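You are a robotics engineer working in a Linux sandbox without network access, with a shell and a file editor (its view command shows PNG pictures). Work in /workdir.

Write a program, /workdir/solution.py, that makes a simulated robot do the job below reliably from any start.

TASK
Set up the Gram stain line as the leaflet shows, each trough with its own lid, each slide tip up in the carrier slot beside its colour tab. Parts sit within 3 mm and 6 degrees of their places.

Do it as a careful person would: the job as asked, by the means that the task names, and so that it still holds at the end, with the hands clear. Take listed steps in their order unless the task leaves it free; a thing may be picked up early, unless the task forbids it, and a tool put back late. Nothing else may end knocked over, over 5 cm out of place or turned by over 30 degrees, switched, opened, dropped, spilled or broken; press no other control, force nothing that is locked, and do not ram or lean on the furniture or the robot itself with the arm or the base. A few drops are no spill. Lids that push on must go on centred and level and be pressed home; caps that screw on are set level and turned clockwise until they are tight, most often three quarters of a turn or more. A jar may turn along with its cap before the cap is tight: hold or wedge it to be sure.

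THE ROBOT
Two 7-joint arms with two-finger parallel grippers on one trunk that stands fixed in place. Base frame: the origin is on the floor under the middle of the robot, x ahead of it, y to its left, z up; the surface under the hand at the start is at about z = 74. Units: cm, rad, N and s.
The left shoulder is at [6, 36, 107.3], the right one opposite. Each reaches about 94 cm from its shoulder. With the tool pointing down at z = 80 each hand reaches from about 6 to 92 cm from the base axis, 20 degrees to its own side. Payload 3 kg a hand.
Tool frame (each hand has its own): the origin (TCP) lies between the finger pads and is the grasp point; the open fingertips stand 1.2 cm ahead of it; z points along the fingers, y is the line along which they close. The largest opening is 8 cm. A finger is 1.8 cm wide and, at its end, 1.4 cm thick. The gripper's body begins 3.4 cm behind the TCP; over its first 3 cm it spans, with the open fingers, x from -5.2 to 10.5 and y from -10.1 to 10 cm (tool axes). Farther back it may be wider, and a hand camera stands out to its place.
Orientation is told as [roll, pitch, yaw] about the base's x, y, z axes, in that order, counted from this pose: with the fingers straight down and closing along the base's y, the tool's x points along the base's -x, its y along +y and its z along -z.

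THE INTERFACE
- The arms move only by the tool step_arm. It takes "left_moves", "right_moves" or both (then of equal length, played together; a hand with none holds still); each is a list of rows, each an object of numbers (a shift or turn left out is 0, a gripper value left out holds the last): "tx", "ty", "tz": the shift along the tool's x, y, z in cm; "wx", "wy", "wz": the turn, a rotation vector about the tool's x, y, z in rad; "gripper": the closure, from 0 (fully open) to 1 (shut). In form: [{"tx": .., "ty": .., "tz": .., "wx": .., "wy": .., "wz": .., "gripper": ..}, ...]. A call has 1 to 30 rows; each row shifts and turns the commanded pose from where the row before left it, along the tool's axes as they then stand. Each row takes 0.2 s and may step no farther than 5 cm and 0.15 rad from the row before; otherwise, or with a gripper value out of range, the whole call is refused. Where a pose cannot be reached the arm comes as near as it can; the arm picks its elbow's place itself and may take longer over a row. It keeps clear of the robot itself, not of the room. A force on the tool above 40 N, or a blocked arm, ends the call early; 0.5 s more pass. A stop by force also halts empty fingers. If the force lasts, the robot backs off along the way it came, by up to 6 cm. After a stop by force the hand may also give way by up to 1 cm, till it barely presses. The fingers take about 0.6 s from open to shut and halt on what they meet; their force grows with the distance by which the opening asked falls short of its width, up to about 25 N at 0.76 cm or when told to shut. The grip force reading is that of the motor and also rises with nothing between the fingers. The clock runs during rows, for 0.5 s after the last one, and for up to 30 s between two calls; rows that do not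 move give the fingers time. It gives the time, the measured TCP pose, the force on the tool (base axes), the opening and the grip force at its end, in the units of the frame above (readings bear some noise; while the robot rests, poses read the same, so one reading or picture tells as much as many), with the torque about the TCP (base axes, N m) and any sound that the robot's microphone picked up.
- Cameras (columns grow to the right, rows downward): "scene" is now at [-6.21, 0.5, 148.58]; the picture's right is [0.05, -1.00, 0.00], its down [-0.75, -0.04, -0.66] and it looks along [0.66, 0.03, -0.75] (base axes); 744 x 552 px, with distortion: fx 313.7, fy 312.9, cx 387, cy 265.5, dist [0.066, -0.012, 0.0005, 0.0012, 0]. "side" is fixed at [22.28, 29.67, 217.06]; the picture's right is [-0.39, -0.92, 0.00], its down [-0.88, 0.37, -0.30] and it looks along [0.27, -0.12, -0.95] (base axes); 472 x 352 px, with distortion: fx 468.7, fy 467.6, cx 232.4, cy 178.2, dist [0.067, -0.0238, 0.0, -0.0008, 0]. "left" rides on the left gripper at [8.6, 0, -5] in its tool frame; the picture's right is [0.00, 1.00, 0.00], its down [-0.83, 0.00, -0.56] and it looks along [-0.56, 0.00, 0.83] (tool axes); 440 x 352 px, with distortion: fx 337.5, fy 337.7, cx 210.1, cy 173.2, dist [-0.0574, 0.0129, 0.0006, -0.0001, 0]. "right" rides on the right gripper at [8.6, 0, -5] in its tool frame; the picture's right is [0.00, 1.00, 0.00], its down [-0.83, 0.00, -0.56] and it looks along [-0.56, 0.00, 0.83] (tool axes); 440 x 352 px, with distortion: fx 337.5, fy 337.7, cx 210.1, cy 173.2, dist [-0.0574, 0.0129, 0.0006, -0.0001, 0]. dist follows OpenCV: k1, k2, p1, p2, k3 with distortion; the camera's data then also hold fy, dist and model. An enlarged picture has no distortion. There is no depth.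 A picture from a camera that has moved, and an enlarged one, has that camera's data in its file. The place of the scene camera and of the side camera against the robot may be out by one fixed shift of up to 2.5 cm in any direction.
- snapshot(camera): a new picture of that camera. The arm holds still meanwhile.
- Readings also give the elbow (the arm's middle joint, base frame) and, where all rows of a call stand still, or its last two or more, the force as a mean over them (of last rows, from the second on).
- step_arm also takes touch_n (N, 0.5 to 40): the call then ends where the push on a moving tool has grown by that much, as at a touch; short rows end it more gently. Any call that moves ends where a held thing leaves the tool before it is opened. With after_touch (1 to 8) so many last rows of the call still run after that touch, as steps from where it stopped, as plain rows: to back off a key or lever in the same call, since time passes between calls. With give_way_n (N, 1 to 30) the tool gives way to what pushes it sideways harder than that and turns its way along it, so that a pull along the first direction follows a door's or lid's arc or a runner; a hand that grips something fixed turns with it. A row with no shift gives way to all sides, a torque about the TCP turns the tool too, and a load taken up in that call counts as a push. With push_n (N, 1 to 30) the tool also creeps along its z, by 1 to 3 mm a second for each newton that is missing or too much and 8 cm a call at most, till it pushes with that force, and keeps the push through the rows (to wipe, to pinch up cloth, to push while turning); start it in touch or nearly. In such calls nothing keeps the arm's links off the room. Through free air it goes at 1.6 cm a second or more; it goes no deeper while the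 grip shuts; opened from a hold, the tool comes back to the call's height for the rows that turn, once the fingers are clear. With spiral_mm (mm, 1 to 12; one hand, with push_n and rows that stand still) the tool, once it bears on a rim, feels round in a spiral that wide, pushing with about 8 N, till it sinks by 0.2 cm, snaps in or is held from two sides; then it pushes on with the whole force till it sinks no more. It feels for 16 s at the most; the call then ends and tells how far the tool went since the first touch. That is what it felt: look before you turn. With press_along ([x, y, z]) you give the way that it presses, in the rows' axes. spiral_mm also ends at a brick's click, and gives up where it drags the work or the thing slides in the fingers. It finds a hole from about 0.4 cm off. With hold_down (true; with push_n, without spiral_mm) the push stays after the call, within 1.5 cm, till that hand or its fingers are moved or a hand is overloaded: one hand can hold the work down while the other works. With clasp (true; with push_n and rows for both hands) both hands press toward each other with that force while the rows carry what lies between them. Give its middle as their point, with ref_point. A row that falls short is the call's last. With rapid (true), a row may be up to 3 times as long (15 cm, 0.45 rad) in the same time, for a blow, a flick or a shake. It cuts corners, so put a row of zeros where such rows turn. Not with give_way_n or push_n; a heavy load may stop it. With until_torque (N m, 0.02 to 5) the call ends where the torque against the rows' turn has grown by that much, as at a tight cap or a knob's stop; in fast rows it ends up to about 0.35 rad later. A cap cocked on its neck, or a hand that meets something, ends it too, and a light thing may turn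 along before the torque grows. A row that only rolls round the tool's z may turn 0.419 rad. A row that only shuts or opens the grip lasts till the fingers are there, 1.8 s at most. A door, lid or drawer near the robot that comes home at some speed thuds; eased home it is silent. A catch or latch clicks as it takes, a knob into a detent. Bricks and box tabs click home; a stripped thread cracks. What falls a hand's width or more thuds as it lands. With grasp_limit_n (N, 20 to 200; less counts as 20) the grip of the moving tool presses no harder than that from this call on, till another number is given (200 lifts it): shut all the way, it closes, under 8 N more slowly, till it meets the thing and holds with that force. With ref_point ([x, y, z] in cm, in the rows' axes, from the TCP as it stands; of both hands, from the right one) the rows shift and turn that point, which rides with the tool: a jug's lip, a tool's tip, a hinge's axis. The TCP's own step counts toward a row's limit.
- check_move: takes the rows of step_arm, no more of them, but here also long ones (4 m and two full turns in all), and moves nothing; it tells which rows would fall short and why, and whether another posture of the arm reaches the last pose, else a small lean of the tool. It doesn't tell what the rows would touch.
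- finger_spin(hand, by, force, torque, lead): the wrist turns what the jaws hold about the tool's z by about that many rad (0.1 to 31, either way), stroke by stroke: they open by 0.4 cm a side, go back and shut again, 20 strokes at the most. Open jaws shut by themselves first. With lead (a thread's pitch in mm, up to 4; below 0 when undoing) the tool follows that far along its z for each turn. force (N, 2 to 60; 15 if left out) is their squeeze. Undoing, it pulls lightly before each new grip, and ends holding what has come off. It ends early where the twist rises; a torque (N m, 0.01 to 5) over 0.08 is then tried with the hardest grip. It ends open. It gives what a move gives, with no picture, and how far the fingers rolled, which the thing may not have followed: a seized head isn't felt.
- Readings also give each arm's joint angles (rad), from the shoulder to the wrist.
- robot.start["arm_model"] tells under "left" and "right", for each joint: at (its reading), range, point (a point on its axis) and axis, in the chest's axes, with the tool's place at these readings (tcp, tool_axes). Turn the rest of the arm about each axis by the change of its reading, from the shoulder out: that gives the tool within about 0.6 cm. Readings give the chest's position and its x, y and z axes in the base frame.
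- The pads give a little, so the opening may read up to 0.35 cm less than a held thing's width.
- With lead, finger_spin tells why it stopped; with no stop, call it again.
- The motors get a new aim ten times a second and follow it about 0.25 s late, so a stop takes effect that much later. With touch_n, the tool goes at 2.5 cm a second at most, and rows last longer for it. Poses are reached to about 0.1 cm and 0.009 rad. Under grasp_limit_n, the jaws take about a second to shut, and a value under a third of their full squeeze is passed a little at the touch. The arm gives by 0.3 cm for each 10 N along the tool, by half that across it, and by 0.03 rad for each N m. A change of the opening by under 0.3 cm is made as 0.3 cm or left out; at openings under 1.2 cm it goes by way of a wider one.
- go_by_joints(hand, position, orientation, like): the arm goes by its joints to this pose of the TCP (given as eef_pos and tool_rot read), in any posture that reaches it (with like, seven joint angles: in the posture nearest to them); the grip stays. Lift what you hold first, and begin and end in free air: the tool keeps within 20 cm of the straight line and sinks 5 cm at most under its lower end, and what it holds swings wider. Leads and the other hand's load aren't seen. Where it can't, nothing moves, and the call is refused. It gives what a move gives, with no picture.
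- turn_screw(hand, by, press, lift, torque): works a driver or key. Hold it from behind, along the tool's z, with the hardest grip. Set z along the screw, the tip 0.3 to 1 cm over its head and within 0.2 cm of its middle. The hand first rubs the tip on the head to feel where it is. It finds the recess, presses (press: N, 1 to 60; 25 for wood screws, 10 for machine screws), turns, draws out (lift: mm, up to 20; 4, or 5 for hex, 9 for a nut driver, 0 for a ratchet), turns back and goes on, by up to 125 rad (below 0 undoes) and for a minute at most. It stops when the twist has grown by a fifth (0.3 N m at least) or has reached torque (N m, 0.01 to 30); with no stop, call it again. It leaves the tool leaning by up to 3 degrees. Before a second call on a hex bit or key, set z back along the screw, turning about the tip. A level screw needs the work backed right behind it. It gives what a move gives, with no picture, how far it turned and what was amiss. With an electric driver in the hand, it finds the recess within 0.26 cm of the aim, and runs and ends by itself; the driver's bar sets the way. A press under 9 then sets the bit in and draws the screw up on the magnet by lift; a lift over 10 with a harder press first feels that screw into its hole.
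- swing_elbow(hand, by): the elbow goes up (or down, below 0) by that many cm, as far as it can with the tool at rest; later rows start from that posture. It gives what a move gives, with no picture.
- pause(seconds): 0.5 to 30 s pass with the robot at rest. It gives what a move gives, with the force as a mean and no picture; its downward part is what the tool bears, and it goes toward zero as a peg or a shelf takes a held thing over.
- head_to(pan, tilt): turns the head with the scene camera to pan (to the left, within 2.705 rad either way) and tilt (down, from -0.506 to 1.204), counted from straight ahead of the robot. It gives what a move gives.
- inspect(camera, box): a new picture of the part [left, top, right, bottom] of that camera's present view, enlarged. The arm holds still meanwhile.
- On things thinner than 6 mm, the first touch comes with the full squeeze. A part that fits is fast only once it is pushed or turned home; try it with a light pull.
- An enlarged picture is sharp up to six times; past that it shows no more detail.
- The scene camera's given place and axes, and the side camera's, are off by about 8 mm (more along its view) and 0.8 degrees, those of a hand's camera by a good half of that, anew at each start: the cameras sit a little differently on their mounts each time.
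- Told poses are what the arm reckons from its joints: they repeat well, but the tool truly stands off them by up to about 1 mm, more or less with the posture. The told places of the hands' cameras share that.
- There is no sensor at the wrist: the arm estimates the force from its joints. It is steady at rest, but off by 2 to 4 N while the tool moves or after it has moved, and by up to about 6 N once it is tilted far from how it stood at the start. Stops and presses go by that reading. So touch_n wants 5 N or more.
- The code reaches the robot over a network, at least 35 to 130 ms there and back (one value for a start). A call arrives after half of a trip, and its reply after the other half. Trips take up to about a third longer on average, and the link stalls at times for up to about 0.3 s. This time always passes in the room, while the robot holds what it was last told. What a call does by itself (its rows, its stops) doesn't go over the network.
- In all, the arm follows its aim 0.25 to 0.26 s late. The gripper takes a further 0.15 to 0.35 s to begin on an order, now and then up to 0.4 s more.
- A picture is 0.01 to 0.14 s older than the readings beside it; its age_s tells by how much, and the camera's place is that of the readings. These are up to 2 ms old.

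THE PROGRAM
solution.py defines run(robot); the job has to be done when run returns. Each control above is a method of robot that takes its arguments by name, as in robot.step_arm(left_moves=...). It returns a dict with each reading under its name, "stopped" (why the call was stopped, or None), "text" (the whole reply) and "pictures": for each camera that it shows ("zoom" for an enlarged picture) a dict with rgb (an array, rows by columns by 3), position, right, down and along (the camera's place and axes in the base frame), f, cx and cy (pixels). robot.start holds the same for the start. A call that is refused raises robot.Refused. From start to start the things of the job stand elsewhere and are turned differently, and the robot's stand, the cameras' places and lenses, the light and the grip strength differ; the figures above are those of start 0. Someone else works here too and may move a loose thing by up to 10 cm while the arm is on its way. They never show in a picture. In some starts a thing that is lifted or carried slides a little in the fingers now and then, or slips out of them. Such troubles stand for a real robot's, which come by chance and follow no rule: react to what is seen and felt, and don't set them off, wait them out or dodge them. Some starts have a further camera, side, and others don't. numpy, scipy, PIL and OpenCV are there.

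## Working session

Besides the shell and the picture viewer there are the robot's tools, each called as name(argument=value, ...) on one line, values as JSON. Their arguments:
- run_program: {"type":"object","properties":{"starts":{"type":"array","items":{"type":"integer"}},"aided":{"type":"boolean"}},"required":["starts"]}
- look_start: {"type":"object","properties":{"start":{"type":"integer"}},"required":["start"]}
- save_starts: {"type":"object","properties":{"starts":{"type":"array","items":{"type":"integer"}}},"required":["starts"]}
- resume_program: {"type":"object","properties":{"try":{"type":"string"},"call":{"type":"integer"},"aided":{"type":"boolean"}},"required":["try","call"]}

Start 0 reads:
clock: 0.0
left_eef_pos: [56.22, 28.13, 99.2]
left_tool_rot: [0.0, 0.0, 0.0]
left_force: [0.0, 0.0, 0.0]
left_moment: [0.0, 0.0, 0.0]
left_opening: 8.0
left_grip_force: 0.1
left_joint angles: [0.119, -0.017, 0.035, 2.307, 0.002, 0.85, 0.154]
left_elbow: [13.6, 34.79, 138.99]
right_eef_pos: [47.54, -21.64, 102.89]
right_tool_rot: [-0.002, 0.002, 0.002]
right_force: [0.0, 0.0, 0.0]
right_moment: [0.0, 0.0, 0.0]
right_opening: 8.0
right_grip_force: 0.1
right_joint angles: [0.169, -0.276, 0.161, 2.484, 0.054, 0.932, 0.29]
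right_elbow: [5.0, -34.79, 139.89]
chest position: [-0.01, 0.02, 107.32]
chest axes: [[1.0, 0.0, 0.0], [0.0, 1.0, 0.0], [0.0, 0.0, 1.0]]
head pan, tilt: [0.049, 0.845]
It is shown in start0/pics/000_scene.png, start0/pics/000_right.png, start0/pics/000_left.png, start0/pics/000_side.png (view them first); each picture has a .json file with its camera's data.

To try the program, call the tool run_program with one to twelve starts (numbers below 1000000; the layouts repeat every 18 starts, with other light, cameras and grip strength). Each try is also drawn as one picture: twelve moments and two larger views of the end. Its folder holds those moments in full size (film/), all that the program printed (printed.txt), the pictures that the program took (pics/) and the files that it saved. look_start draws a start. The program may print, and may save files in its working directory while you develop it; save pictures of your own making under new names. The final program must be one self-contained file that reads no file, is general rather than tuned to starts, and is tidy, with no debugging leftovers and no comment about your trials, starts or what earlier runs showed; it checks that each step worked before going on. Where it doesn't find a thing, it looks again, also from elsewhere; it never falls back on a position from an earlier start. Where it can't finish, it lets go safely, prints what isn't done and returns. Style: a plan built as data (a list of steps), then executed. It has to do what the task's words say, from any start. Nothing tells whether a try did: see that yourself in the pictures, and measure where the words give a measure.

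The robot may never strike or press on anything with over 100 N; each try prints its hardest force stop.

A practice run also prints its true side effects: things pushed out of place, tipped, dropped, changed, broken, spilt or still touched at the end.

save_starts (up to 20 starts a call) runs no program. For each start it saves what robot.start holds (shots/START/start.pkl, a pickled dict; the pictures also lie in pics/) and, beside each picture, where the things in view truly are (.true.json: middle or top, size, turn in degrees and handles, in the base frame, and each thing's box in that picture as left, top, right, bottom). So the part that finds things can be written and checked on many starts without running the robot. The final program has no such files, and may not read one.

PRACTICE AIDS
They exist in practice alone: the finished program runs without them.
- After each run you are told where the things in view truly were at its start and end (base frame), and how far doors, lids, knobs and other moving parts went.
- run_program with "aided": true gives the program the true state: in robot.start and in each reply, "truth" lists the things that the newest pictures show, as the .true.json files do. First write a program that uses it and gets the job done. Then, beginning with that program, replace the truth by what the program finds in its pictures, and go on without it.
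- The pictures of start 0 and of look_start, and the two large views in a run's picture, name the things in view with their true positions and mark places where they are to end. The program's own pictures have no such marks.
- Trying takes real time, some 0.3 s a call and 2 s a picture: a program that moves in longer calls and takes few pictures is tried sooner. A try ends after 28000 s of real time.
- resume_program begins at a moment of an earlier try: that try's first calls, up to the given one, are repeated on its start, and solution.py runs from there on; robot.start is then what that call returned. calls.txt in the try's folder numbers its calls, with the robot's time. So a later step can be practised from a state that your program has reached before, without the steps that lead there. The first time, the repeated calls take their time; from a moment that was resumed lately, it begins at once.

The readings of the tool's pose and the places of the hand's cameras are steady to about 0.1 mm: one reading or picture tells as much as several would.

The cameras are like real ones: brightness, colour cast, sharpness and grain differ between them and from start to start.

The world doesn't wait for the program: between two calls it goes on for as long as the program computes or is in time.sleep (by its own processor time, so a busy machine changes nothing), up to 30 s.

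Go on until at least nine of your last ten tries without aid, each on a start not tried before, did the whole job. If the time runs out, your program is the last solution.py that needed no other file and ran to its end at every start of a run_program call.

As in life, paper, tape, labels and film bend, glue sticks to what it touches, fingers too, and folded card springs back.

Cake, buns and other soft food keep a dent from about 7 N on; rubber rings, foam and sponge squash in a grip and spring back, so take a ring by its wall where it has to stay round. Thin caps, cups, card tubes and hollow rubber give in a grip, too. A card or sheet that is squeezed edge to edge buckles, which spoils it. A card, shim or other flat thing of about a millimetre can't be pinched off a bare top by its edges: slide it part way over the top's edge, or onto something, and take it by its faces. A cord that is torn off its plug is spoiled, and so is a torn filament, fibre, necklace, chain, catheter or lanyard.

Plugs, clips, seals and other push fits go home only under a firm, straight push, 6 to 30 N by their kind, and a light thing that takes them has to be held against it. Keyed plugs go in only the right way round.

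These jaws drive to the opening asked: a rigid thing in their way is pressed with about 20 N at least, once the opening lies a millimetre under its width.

```bash
cd /workdir; ls -laR . | head -50; cat start0/pics/*.json | head -200; nproc; free -g; python3 -V
```

```text
.:
total 16
drwxr-xr-x  4 agent agent 4096 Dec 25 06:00 .
drwxr-xr-x 22 root  root  4096 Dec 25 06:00 ..
drwxr-xr-x  2 agent agent 4096 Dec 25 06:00 pics
drwxr-xr-x  3 agent agent 4096 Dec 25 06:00 start0

./pics:
total 8
drwxr-xr-x 2 agent agent 4096 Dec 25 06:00 .
drwxr-xr-x 4 agent agent 4096 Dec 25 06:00 ..

./start0:
total 12
drwxr-xr-x 3 agent agent 4096 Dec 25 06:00 .
drwxr-xr-x 4 agent agent 4096 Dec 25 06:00 ..
drwxr-xr-x 2 agent agent 4096 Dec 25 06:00 pics

./start0/pics:
total 1176
drwxr-xr-x 2 agent agent   4096 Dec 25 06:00 .
drwxr-xr-x 3 agent agent   4096 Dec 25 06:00 ..
-rw-r--r-- 1 agent agent    272 Jan  1  1970 000_left.json
-rw-r--r-- 1 agent agent 220066 Jan  1  1970 000_left.png
-rw-r--r-- 1 agent agent    272 Jan  1  1970 000_right.json
-rw-r--r-- 1 agent agent 179760 Jan  1  1970 000_right.png
-rw-r--r-- 1 agent agent    270 Jan  1  1970 000_scene.json
-rw-r--r-- 1 agent agent 492416 Jan  1  1970 000_scene.png
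-rw-r--r-- 1 agent agent    271 Jan  1  1970 000_side.json
-rw-r--r-- 1 agent agent 279773 Jan  1  1970 000_side.png
{"position": [47.64, 28.15, 104.23], "right": [0.0006, 1.0, 0.0011], "down": [0.8267, -0.0012, 0.5626], "along": [0.5626, 0.0007, -0.8267], "f": 337.5, "cx": 210.1, "cy": 173.2, "fy": 337.7, "dist": [-0.0574, 0.0129, 0.0006, -0.0001, 0], "model": "radial", "age_s": 0.032}{"position": [38.87, -21.7, 107.85], "right": [-0.0008, 1.0, 0.0003], "down": [0.8272, 0.0005, 0.5619], "along": [0.5619, 0.0007, -0.8272], "f": 337.5, "cx": 210.1, "cy": 173.2, "fy": 337.7, "dist": [-0.0574, 0.0129, 0.0006, -0.0001, 0], "model": "radial", "age_s": 0.025}{"position": [-6.21, 0.5, 148.58], "right": [0.0493, -0.9988, 0.0], "down": [-0.7472, -0.0369, -0.6636], "along": [0.6628, 0.0327, -0.7481], "f": 313.7, "cx": 387.0, "cy": 265.5, "fy": 312.9, "dist": [0.066, -0.012, 0.0005, 0.0012, 0], "model": "radial", "age_s": 0.016}{"position": [22.28, 29.67, 217.06], "right": [-0.3925, -0.9198, 0.0], "down": [-0.8779, 0.3746, -0.2982], "along": [0.2743, -0.117, -0.9545], "f": 468.7, "cx": 232.4, "cy": 178.2, "fy": 467.6, "dist": [0.067, -0.0238, 0.0, -0.0008, 0], "model": "radial", "age_s": 0.056}2
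               total        used        free      shared  buff/cache   available
Mem:               3           0           3           0           0           3
Swap:              0           0           0
Python 3.13.15
```

View /workdir/start0/pics/000_scene.png

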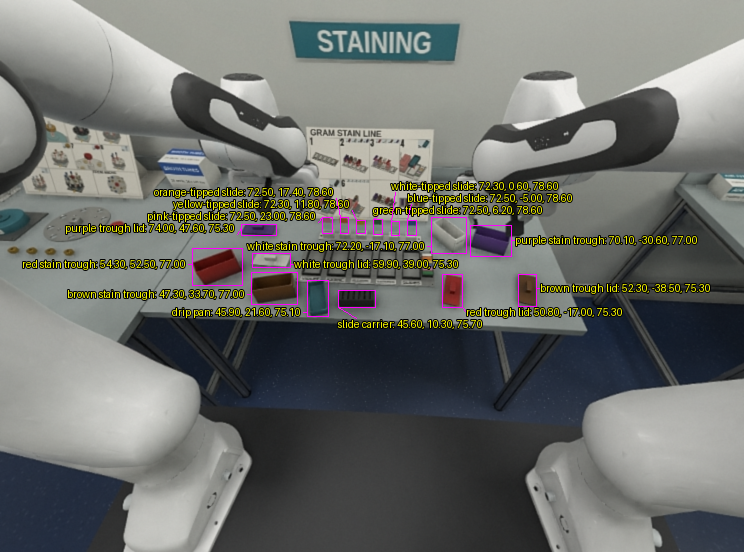

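View /workdir/start0/pics/000_right.png

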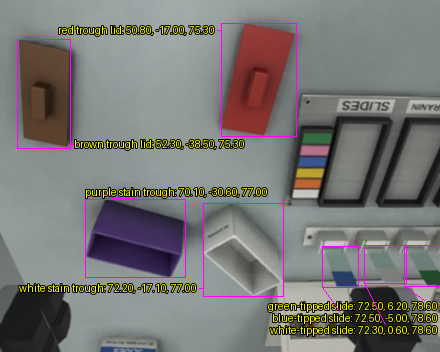

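View /workdir/start0/pics/000_left.png

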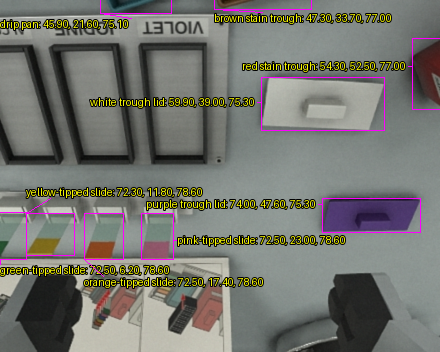

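View /workdir/start0/pics/000_side.png

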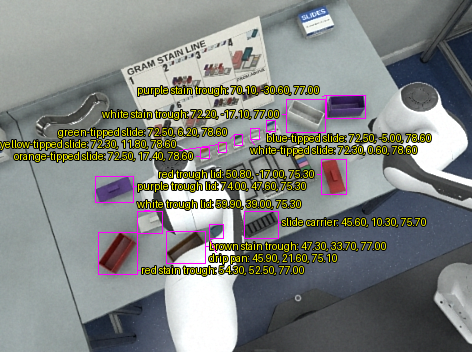

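save_starts(starts=[0,1,2,3,4,5,6,7,8,9,10,11,12,13,14,15,16,17])

```text
shots/0: start.pkl, pics/000_scene.true.json, pics/000_right.true.json, pics/000_left.true.json, pics/000_side.true.json
shots/1: start.pkl, pics/000_scene.true.json, pics/000_right.true.json, pics/000_left.true.json, pics/000_side.true.json
shots/2: start.pkl, pics/000_scene.true.json, pics/000_right.true.json, pics/000_left.true.json, pics/000_side.true.json
shots/3: start.pkl, pics/000_scene.true.json, pics/000_right.true.json, pics/000_left.true.json, pics/000_side.true.json
shots/4: start.pkl, pics/000_scene.true.json, pics/000_right.true.json, pics/000_left.true.json, pics/000_side.true.json
shots/5: start.pkl, pics/000_scene.true.json, pics/000_right.true.json, pics/000_left.true.json, pics/000_side.true.json
shots/6: start.pkl, pics/000_scene.true.json, pics/000_right.true.json, pics/000_left.true.json, pics/000_side.true.json
shots/7: start.pkl, pics/000_scene.true.json, pics/000_right.true.json, pics/000_left.true.json, pics/000_side.true.json
shots/8: start.pkl, pics/000_scene.true.json, pics/000_right.true.json, pics/000_left.true.json, pics/000_side.true.json
shots/9: start.pkl, pics/000_scene.true.json, pics/000_right.true.json, pics/000_left.true.json, pics/000_side.true.json
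shots/10: start.pkl, pics/000_scene.true.json, pics/000_right.true.json, pics/000_left.true.json, pics/000_side.true.json
shots/11: start.pkl, pics/000_scene.true.json, pics/000_right.true.json, pics/000_left.true.json, pics/000_side.true.json
shots/12: start.pkl, pics/000_scene.true.json, pics/000_right.true.json, pics/000_left.true.json, pics/000_side.true.json
shots/13: start.pkl, pics/000_scene.true.json, pics/000_right.true.json, pics/000_left.true.json, pics/000_side.true.json
shots/14: start.pkl, pics/000_scene.true.json, pics/000_right.true.json, pics/000_left.true.json, pics/000_side.true.json
shots/15: start.pkl, pics/000_scene.true.json, pics/000_right.true.json, pics/000_left.true.json, pics/000_side.true.json
shots/16: start.pkl, pics/000_scene.true.json, pics/000_right.true.json, pics/000_left.true.json, pics/000_side.true.json
shots/17: start.pkl, pics/000_scene.true.json, pics/000_right.true.json, pics/000_left.true.json, pics/000_side.true.json
```

```bash
cd /workdir; cat > solution.py <<'EOF'
import numpy as np
def run(robot):
    print({k:(v if k not in('pictures',) else list(v)) for k,v in robot.start.items()})
    r=robot.inspect(camera='scene', box=[300,120,440,224])
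    print(r['text'])
    print({k:(v if k!='rgb' else v.shape) for k,v in r['pictures']['zoom'].items()})
    r=robot.inspect(camera='scene', box=[290,200,450,320])
    r=robot.inspect(camera='scene', box=[180,200,340,320])
    r=robot.inspect(camera='scene', box=[400,200,560,320])
    r=robot.inspect(camera='right', box=[280,80,440,208])
    r=robot.inspect(camera='right', box=[280,200,440,328])
    r=robot.inspect(camera='left', box=[0,170,220,346])
    print(r)
EOF
```

```text
(no output)
```

run_program(starts=[0], aided=true)

```text
start 0: the program ran to its end; ended at 1 s after 7 calls; force stops 0; side effects: none; picture: runs/002_start0/film.png
truly, at the start (base frame, cm): purple stain trough middle [70.1, -30.6, 77.0], turned 160.0 degrees; purple trough lid middle [74.0, 47.6, 75.3], turned -179.0 degrees; brown stain trough middle [47.3, 33.7, 77.0], turned -166.0 degrees; brown trough lid middle [52.3, -38.5, 75.3], turned 76.0 degrees; white stain trough middle [72.2, -17.1, 77.0], turned -51.0 degrees; white trough lid middle [59.9, 39.0, 75.3], turned 178.0 degrees; red stain trough middle [54.3, 52.5, 77.0], turned 35.0 degrees; red trough lid middle [50.8, -17.0, 75.3], turned 80.0 degrees; drip pan middle [45.9, 21.6, 75.1], turned -75.0 degrees; slide carrier middle [45.6, 10.3, 75.7], turned -177.0 degrees; green-tipped slide middle [72.5, 6.2, 78.6], turned -90.0 degrees; pink-tipped slide middle [72.5, 23.0, 78.6], turned -90.0 degrees; blue-tipped slide middle [72.5, -5.0, 78.6], turned -90.0 degrees; yellow-tipped slide middle [72.3, 11.8, 78.6], turned -90.0 degrees; orange-tipped slide middle [72.5, 17.4, 78.6], turned -90.0 degrees; white-tipped slide middle [72.3, 0.6, 78.6], turned -90.0 degrees
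truly, at the end (base frame, cm): purple stain trough middle [70.1, -30.6, 77.0], turned 160.0 degrees; purple trough lid middle [74.0, 47.6, 75.3], turned -179.0 degrees; brown stain trough middle [47.3, 33.7, 77.0], turned -166.0 degrees; brown trough lid middle [52.3, -38.5, 75.3], turned 76.0 degrees; white stain trough middle [72.2, -17.1, 77.0], turned -51.0 degrees; white trough lid middle [59.9, 39.0, 75.3], turned 178.0 degrees; red stain trough middle [54.3, 52.5, 77.0], turned 35.0 degrees; red trough lid middle [50.8, -17.0, 75.3], turned 80.0 degrees; drip pan middle [45.9, 21.6, 75.1], turned -75.0 degrees; slide carrier middle [45.6, 10.3, 75.7], turned -177.0 degrees; green-tipped slide middle [72.5, 6.2, 78.6], turned -90.0 degrees; pink-tipped slide middle [72.5, 23.0, 78.6], turned -90.0 degrees; blue-tipped slide middle [72.5, -5.0, 78.6], turned -90.0 degrees; yellow-tipped slide middle [72.3, 11.8, 78.6], turned -90.0 degrees; orange-tipped slide middle [72.5, 17.4, 78.6], turned -90.0 degrees; white-tipped slide middle [72.3, 0.6, 78.6], turned -90.0 degrees
5.3], 'size': [4.8, 10.8, 2.6], 'yaw': 80.0, 'tilt': 0, 'foot_top_z': [74.0, 76.6]}, {'name': 'drip pan', 'centre': [45.9, 21.6, 75.1], 'size': [4.8, 10.8, 2.2], 'yaw': -75.0, 'tilt': 0, 'foot_top_z': [74.0, 76.2]}, {'name': 'slide carrier', 'centre': [45.6, 10.3, 75.7], 'size': [3.6, 9.9, 3.4], 'yaw': -177.0, 'tilt': 0, 'foot_top_z': [74.0, 77.4]}, {'name': 'green-tipped slide', 'centre': [72.5, 6.2, 78.6], 'size': [2.6, 0.1, 7.6], 'yaw': -90.0, 'tilt': 2, 'foot_top_z': [74.8, 82.4]}, {'name': 'pink-tipped slide', 'centre': [72.5, 23.0, 78.6], 'size': [2.6, 0.1, 7.6], 'yaw': -90.0, 'tilt': 2, 'foot_top_z': [74.8, 82.4]}, {'name': 'blue-tipped slide', 'centre': [72.5, -5.0, 78.6], 'size': [2.6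, 0.1, 7.6], 'yaw': -90.0, 'tilt': 2, 'foot_top_z': [74.8, 82.4]}, {'name': 'yellow-tipped slide', 'centre': [72.3, 11.8, 78.6], 'size': [2.6, 0.1, 7.6], 'yaw': -90.0, 'tilt': 2, 'foot_top_z': [74.8, 82.4]}, {'name': 'orange-tipped slide', 'centre': [72.5, 17.4, 78.6], 'size': [2.6, 0.1, 7.6], 'yaw': -90.0, 'tilt': 2, 'foot_top_z': [74.8, 82.4]}, {'name': 'white-tipped slide', 'centre': [72.3, 0.6, 78.6], 'size': [2.6, 0.1, 7.6], 'yaw': -90.0, 'tilt': 2, 'foot_top_z': [74.8, 82.4]}], 'pictures': {'zoom': {'position': array([ 47.65,  28.16, 104.23]), 'right': array([6.0e-04, 1.0e+00, 1.1e-03]), 'down': array([ 0.8266, -0.0012,  0.5627]), 'along': array([ 5.627e-01,  7.000e-04, -8.266e-01]), 'f': 651.2, 'cx': 419.7, 'cy': 6.3, 'age_s': 0.031, 'rgb': array([[[150, 159, 153],
        [149, 157, 152],
        [151, 160, 155],
        ...,
        [144, 152, 150],
        [146, 154, 150],
        [148, 155, 150]],

       [[156, 163, 160],
        [147, 155, 151],
        [148, 156, 152],
        ...,
        [145, 154, 151],
        [147, 156, 152],
        [149, 158, 153]],

       [[152, 160, 158],
        [146, 154, 152],
        [148, 155, 152],
        ...,
        [144, 152, 150],
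        [146, 155, 151],
        [147, 158, 153]],

       ...,

       [[104, 109, 105],
        [103, 107, 104],
        [103, 107, 103],
        ...,
        [209, 208, 195],
        [207, 206, 193],
        [208, 207, 195]],

       [[104, 109, 104],
        [102, 106, 102],
        [103, 107, 103],
        ...,
        [210, 209, 196],
        [211, 209, 196],
        [212, 211, 198]],

       [[100, 104,  99],
        [102, 106, 103],
        [104, 107, 104],
        ...,
        [212, 210, 196],
        [214, 212, 198],
        [213, 213, 198]]], shape=(351, 440, 3), dtype=uint8)}}}
```

```bash
cd /workdir; ls -R runs | head -60; head -c 7000 runs/002_start0/printed.txt; cat runs/002_start0/calls.txt; cat shots/0/pics/000_scene.true.json
```

```text
runs:
002_start0

runs/002_start0:
calls.txt
film
film.png
pics
printed.txt
solution.py

runs/002_start0/film:
00_0s.png
01_0s.png
02_0s.png
03_0s.png
04_0s.png
05_0s.png
06_1s.png
07_1s.png
08_1s.png
09_1s.png
10_1s.png
11_1s.png

runs/002_start0/pics:
000_left.json
000_left.png
000_right.json
000_right.png
000_scene.json
000_scene.png
000_side.json
000_side.png
001_zoom.json
001_zoom.png
002_zoom.json
002_zoom.png
003_zoom.json
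003_zoom.png
004_zoom.json
004_zoom.png
005_zoom.json
005_zoom.png
006_zoom.json
006_zoom.png
007_zoom.json
007_zoom.png
{'stopped': None, 'text': 'clock: 0.0\nleft_eef_pos: [56.22, 28.13, 99.2]\nleft_tool_rot: [0.0, 0.0, 0.0]\nleft_force: [0.0, 0.0, 0.0]\nleft_moment: [0.0, 0.0, 0.0]\nleft_opening: 8.0\nleft_grip_force: 0.1\nleft_joint angles: [0.119, -0.017, 0.035, 2.307, 0.002, 0.85, 0.154]\nleft_elbow: [13.6, 34.79, 138.99]\nright_eef_pos: [47.54, -21.64, 102.89]\nright_tool_rot: [-0.002, 0.002, 0.002]\nright_force: [0.0, 0.0, 0.0]\nright_moment: [0.0, 0.0, 0.0]\nright_opening: 8.0\nright_grip_force: 0.1\nright_joint angles: [0.169, -0.276, 0.161, 2.484, 0.054, 0.932, 0.29]\nright_elbow: [5.0, -34.79, 139.89]\nchest position: [-0.01, 0.02, 107.32]\nchest axes: [[1.0, 0.0, 0.0], [0.0, 1.0, 0.0], [0.0, 0.0, 1.0]]\nhead pan, tilt: [0.049, 0.845]', 'clock': 0.0, 'left_eef_pos': [56.22, 28.13, 99.2], 'left_tool_rot': [0.0, 0.0, 0.0], 'left_force': [0.0, 0.0, 0.0], 'left_moment': [0.0, 0.0, 0.0], 'left_opening': 8.0, 'left_grip_force': 0.1, 'left_joint angles': [0.119, -0.017, 0.035, 2.307, 0.002, 0.85, 0.154], 'left_elbow': [13.6, 34.79, 138.99], 'right_eef_pos': [47.54, -21.64, 102.89], 'right_tool_rot': [-0.002, 0.002, 0.002], 'right_force': [0.0, 0.0, 0.0], 'right_moment': [0.0, 0.0, 0.0], 'right_opening': 8.0, 'right_grip_force': 0.1, 'right_joint angles': [0.169, -0.276, 0.161, 2.484, 0.054, 0.932, 0.29], 'right_elbow': [5.0, -34.79, 139.89], 'chest position': [-0.01, 0.02, 107.32], 'chest axes': [[1.0, 0.0, 0.0], [0.0, 1.0, 0.0], [0.0, 0.0, 1.0]], 'head pan, tilt': [0.049, 0.845], 'truth': [{'name': 'purple stain trough', 'centre': [70.1, -30.6, 77.0], 'size': [4.8, 10.8, 6.0], 'yaw': 160.0, 'tilt': 0, 'foot_top_z': [74.0, 80.0]}, {'name': 'purple trough lid', 'centre':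 [74.0, 47.6, 75.3], 'size': [4.8, 10.8, 2.6], 'yaw': -179.0, 'tilt': 0, 'foot_top_z': [74.0, 76.6]}, {'name': 'brown stain trough', 'centre': [47.3, 33.7, 77.0], 'size': [4.8, 10.8, 6.0], 'yaw': -166.0, 'tilt': 0, 'foot_top_z': [74.0, 80.0]}, {'name': 'brown trough lid', 'centre': [52.3, -38.5, 75.3], 'size': [4.8, 10.8, 2.6], 'yaw': 76.0, 'tilt': 0, 'foot_top_z': [74.0, 76.6]}, {'name': 'white stain trough', 'centre': [72.2, -17.1, 77.0], 'size': [4.8, 10.8, 6.0], 'yaw': -51.0, 'tilt': 0, 'foot_top_z': [74.0, 80.0]}, {'name': 'white trough lid', 'centre': [59.9, 39.0, 75.3], 'size': [4.8, 10.8, 2.6], 'yaw': 178.0, 'tilt': 0, 'foot_top_z': [74.0, 76.6]}, {'name': 'red stain trough', 'centre': [54.3, 52.5, 77.0], 'size': [4.8, 10.8, 6.0], 'yaw': 35.0, 'tilt': 0, 'foot_top_z': [74.0, 80.0]}, {'name': 'red trough lid', 'centre': [50.8, -17.0, 75.3], 'size': [4.8, 10.8, 2.6], 'yaw': 80.0, 'tilt': 0, 'foot_top_z': [74.0, 76.6]}, {'name': 'drip pan', 'centre': [45.9, 21.6, 75.1], 'size': [4.8, 10.8, 2.2], 'yaw': -75.0, 'tilt': 0, 'foot_top_z': [74.0, 76.2]}, {'name': 'slide carrier', 'centre': [45.6, 10.3, 75.7], 'size': [3.6, 9.9, 3.4], 'yaw': -177.0, 'tilt': 0, 'foot_top_z': [74.0, 77.4]}, {'name': 'green-tipped slide', 'centre': [72.5, 6.2, 78.6], 'size': [2.6, 0.1, 7.6], 'yaw': -90.0, 'tilt': 2, 'foot_top_z': [74.8, 82.4]}, {'name': 'pink-tipped slide', 'centre': [72.5, 23.0, 78.6], 'size': [2.6, 0.1, 7.6], 'yaw': -90.0, 'tilt': 2, 'foot_top_z': [74.8, 82.4]}, {'name': 'blue-tipped slide', 'centre': [72.5, -5.0, 78.6], 'size': [2.6, 0.1, 7.6], 'yaw': -90.0, 'tilt': 2, 'foot_top_z': [74.8, 82.4]}, {'name': 'yellow-tipped slide', 'centre': [72.3, 11.8, 78.6], 'size': [2.6, 0.1, 7.6], 'yaw': -90.0, 'tilt': 2, 'foot_top_z': [74.8, 82.4]}, {'name': 'orange-tipped slide', 'centre':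 [72.5, 17.4, 78.6], 'size': [2.6, 0.1, 7.6], 'yaw': -90.0, 'tilt': 2, 'foot_top_z': [74.8, 82.4]}, {'name': 'white-tipped slide', 'centre': [72.3, 0.6, 78.6], 'size': [2.6, 0.1, 7.6], 'yaw': -90.0, 'tilt': 2, 'foot_top_z': [74.8, 82.4]}], 'pictures': ['scene', 'right', 'left', 'side'], 'arm_model': {'left': {'at': [0.11938, -0.01676, 0.03578, 2.30733, 0.00105, 0.85085, 0.15446], 'range': [[-2.86234, 2.86234], [-1.72788, 1.72788], [-2.86234, 2.86234], [0.10472, 3.03687], [-2.86234, 2.86234], [-0.57596, 3.12414], [-3.64774, 2.07694]], 'point': [[6.0, 36.0, 0.0], [6.0, 36.0, 0.0], [5.47, 36.06, 31.6], [13.62, 34.79, 31.73], [47.53, 29.5, 12.62], [47.53, 29.5, 12.62], [56.22, 28.14, 1.93]], 'axis': [[0.0, 0.0, -1.0], [0.1191, 0.9929, 0.0], [0.0167, -0.002, -0.9999], [0.1545, 0.988, 0.0006], [-0.743, 0.1158, 0.6592], [0.1538, 0.9881, -0.0001], [-0.0002, 0.0002, 1.0]], 'slides': [False, False, False, False, False, False, False], 'tcp': [56.23, 28.14, -8.07], 'tool_axes': [[-1.0, 0.0, -0.0002], [0.0, 1.0, -0.0002], [0.0002, -0.0002, -1.0]]}, 'right': {'at': [0.1686, -0.27524, 0.1604, 2.4836, 0.05323, 0.93166, 0.2899], 'range': [[-2.86234, 2.86234], [-1.72788, 1.72788], [-2.86234, 2.86234], [0.10472, 3.03687], [-2.86234, 2.86234], [-0.57596, 3.12414], [-3.64774, 2.07694]], 'point': [[6.0, -36.0, 0.0], [6.0, -36.0, 0.0], [-2.47, -37.44, 30.41], [5.04, -34.83, 32.62], [39.13, -24.16, 16.29], [39.13, -24.16, 16.29], [47.55, -21.64, 5.58]], 'axis': [[0.0, 0.0, 1.0], [-0.1679, 0.9858, 0.0], [-0.2679, -0.0456, 0.9624], [-0.3173, 0.9473, -0.0434], [0.7683, 0.2299, -0.5974], [-0.2872, 0.9579, -0.0007], [-0.0009, -0.001, -1.0]], 'slides': [False, False, False, False, False, False, False], 'tcp': [47.54, -21.65, -4.42], 'tool_axes': [[-1.0, -0.0014, 0.0009], [-0.0014, 1.0, -0.001], [-0.0009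, -0.001, -1.0]]}}}
5.34 times; it has an f, cx and cy of its own
{'position': array([ -6.21,   0.5 , 148.58]), 'right': array([ 0.0493, -0.9988,  0.    ]), 'down': array([-0.7472, -0.0369, -0.6636]), 'along': array([ 0.6628,  0.0327, -0.7481]), 'f': 1674.6, 'cx': 461.9, 'cy': 770.7, 'age_s': 0.016, 'rgb': (552, 744, 3)}
{'stopped': None, 'text': '1.93 times; it has an f, cx and cy of its own', '1.93 times; it has an f, cx and cy of its own': '', 'truth': [{'name': 'purple stain trough', 'centre': [70.1, -30.6, 77.0], 'size': [4.8, 10.8, 6.0], 'yaw': 160.0, 'tilt': 0, 'foot_top_z': [74.0, 80.0]}, {'name': 'purple trough lid', 'centre': [74.0, 47.6, 75.3], 'size': [4.8, 10.8, 2.6], 'yaw': -179.0, 'tilt': 0, 'foot_top_z': [74.0, 76.6]}, {'name': 'brown stain trough', 'centre': [47.3, 33.7, 77.0], 'size': [4.8, 10.8, 6.0], 'yaw': -166.0, 'tilt': 0, 'foot_top_z': [74.0, 80.0]}, {'name': 'brown trough lid', 'centre': [52.3, -38.5, 75.3], 'size': [4.8, 10.8, 2.6], 'yaw': 76.0, 'tilt': 0, 'foot_top_z': [74.0, 76.6]}, {'name': 'white stain trough', 'centre': [72.2, -17.1, 77.0], 'size': [4.8, 10.8, 6.0], 'yaw': -51.0, 'tilt': 0, 'foot_top_z': [74.0, 80.0]}, {'name': 'white trough lid', 'centre': [59.9, 39.0, 75.3], 'size': [4.8, 10.8, 2.6], 'yaw': 178.0, 'tilt': 0, 'foot_top_z': [74.0, 76.6]}, {'name': 'red stain trough', 'centre': [54.3, 52.5, 77.0], 'size': [4.8, 10.8, 6.0], 'yaw': 35.0, 'tilt': 0, 'foot_top_z': [74.0, 80.0]}, {'name': 'red trough lid', 'centre': [50.8, -17.0, 75.3], 'size': [4.8, 10.8, 2.6], 'yaw': 80.0, 'tilt': 0, 'foot_top_z': [74.0, 76.6]}, {'name': 'drip pan', 'centre': [45.9, 21.6, 75.1], 'size': [4.8, 10.8, 2.2], 'yaw': -75.0, 'tilt': 0, 'foot_top_z': [74.0, 761 0.1 s inspect
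2 0.2 s inspect
3 0.3 s inspect
4 0.4 s inspect
5 0.5 s inspect
6 0.6 s inspect
7 0.7 s inspect
{"time_s": 0.0, "things": [{"name": "purple stain trough", "centre": [70.1, -30.6, 77.0], "size": [4.8, 10.8, 6.0], "yaw": 160.0, "tilt": 0, "foot_top_z": [74.0, 80.0], "box": [470, 225, 511, 256]}, {"name": "purple trough lid", "centre": [74.0, 47.6, 75.3], "size": [4.8, 10.8, 2.6], "yaw": -179.0, "tilt": 0, "foot_top_z": [74.0, 76.6], "box": [241, 224, 276, 235]}, {"name": "brown stain trough", "centre": [47.3, 33.7, 77.0], "size": [4.8, 10.8, 6.0], "yaw": -166.0, "tilt": 0, "foot_top_z": [74.0, 80.0], "box": [251, 272, 297, 304]}, {"name": "brown trough lid", "centre": [52.3, -38.5, 75.3], "size": [4.8, 10.8, 2.6], "yaw": 76.0, "tilt": 0, "foot_top_z": [74.0, 76.6], "box": [518, 274, 536, 306]}, {"name": "white stain trough", "centre": [72.2, -17.1, 77.0], "size": [4.8, 10.8, 6.0], "yaw": -51.0, "tilt": 0, "foot_top_z": [74.0, 80.0], "box": [431, 217, 466, 253]}, {"name": "white trough lid", "centre": [59.9, 39.0, 75.3], "size": [4.8, 10.8, 2.6], "yaw": 178.0, "tilt": 0, "foot_top_z": [74.0, 76.6], "box": [252, 253, 290, 267]}, {"name": "red stain trough", "centre": [54.3, 52.5, 77.0], "size": [4.8, 10.8, 6.0], "yaw": 35.0, "tilt": 0, "foot_top_z": [74.0, 80.0], "box": [192, 248, 242, 285]}, {"name": "red trough lid", "centre": [50.8, -17.0, 75.3], "size": [4.8, 10.8, 2.6], "yaw": 80.0, "tilt": 0, "foot_top_z": [74.0, 76.6], "box": [442, 274, 462, 307]}, {"name": "drip pan", "centre": [45.9, 21.6, 75.1], "size": [4.8, 10.8, 2.2], "yaw": -75.0, "tilt": 0, "foot_top_z": [74.0, 76.2], "box": [307, 280, 328, 316]}, {"name": "slide carrier", "centre": [45.6, 10.3, 75.7], "size": [3.6, 9.9, 3.4], "yaw": -177.0, "tilt": 0, "foot_top_z": [74.0, 77.4], "box": [338, 290, 375, 307]},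 {"name": "green-tipped slide", "centre": [72.5, 6.2, 78.6], "size": [2.6, 0.1, 7.6], "yaw": -90.0, "tilt": 2, "foot_top_z": [74.8, 82.4], "box": [373, 219, 382, 234]}, {"name": "pink-tipped slide", "centre": [72.5, 23.0, 78.6], "size": [2.6, 0.1, 7.6], "yaw": -90.0, "tilt": 2, "foot_top_z": [74.8, 82.4], "box": [322, 217, 332, 233]}, {"name": "blue-tipped slide", "centre": [72.5, -5.0, 78.6], "size": [2.6, 0.1, 7.6], "yaw": -90.0, "tilt": 2, "foot_top_z": [74.8, 82.4], "box": [407, 220, 416, 235]}, {"name": "yellow-tipped slide", "centre": [72.3, 11.8, 78.6], "size": [2.6, 0.1, 7.6], "yaw": -90.0, "tilt": 2, "foot_top_z": [74.8, 82.4], "box": [356, 220, 365, 233]}, {"name": "orange-tipped slide", "centre": [72.5, 17.4, 78.6], "size": [2.6, 0.1, 7.6], "yaw": -90.0, "tilt": 2, "foot_top_z": [74.8, 82.4], "box": [340, 217, 348, 233]}, {"name": "white-tipped slide", "centre": [72.3, 0.6, 78.6], "size": [2.6, 0.1, 7.6], "yaw": -90.0, "tilt": 2, "foot_top_z": [74.8, 82.4], "box": [391, 221, 399, 235]}]}
```

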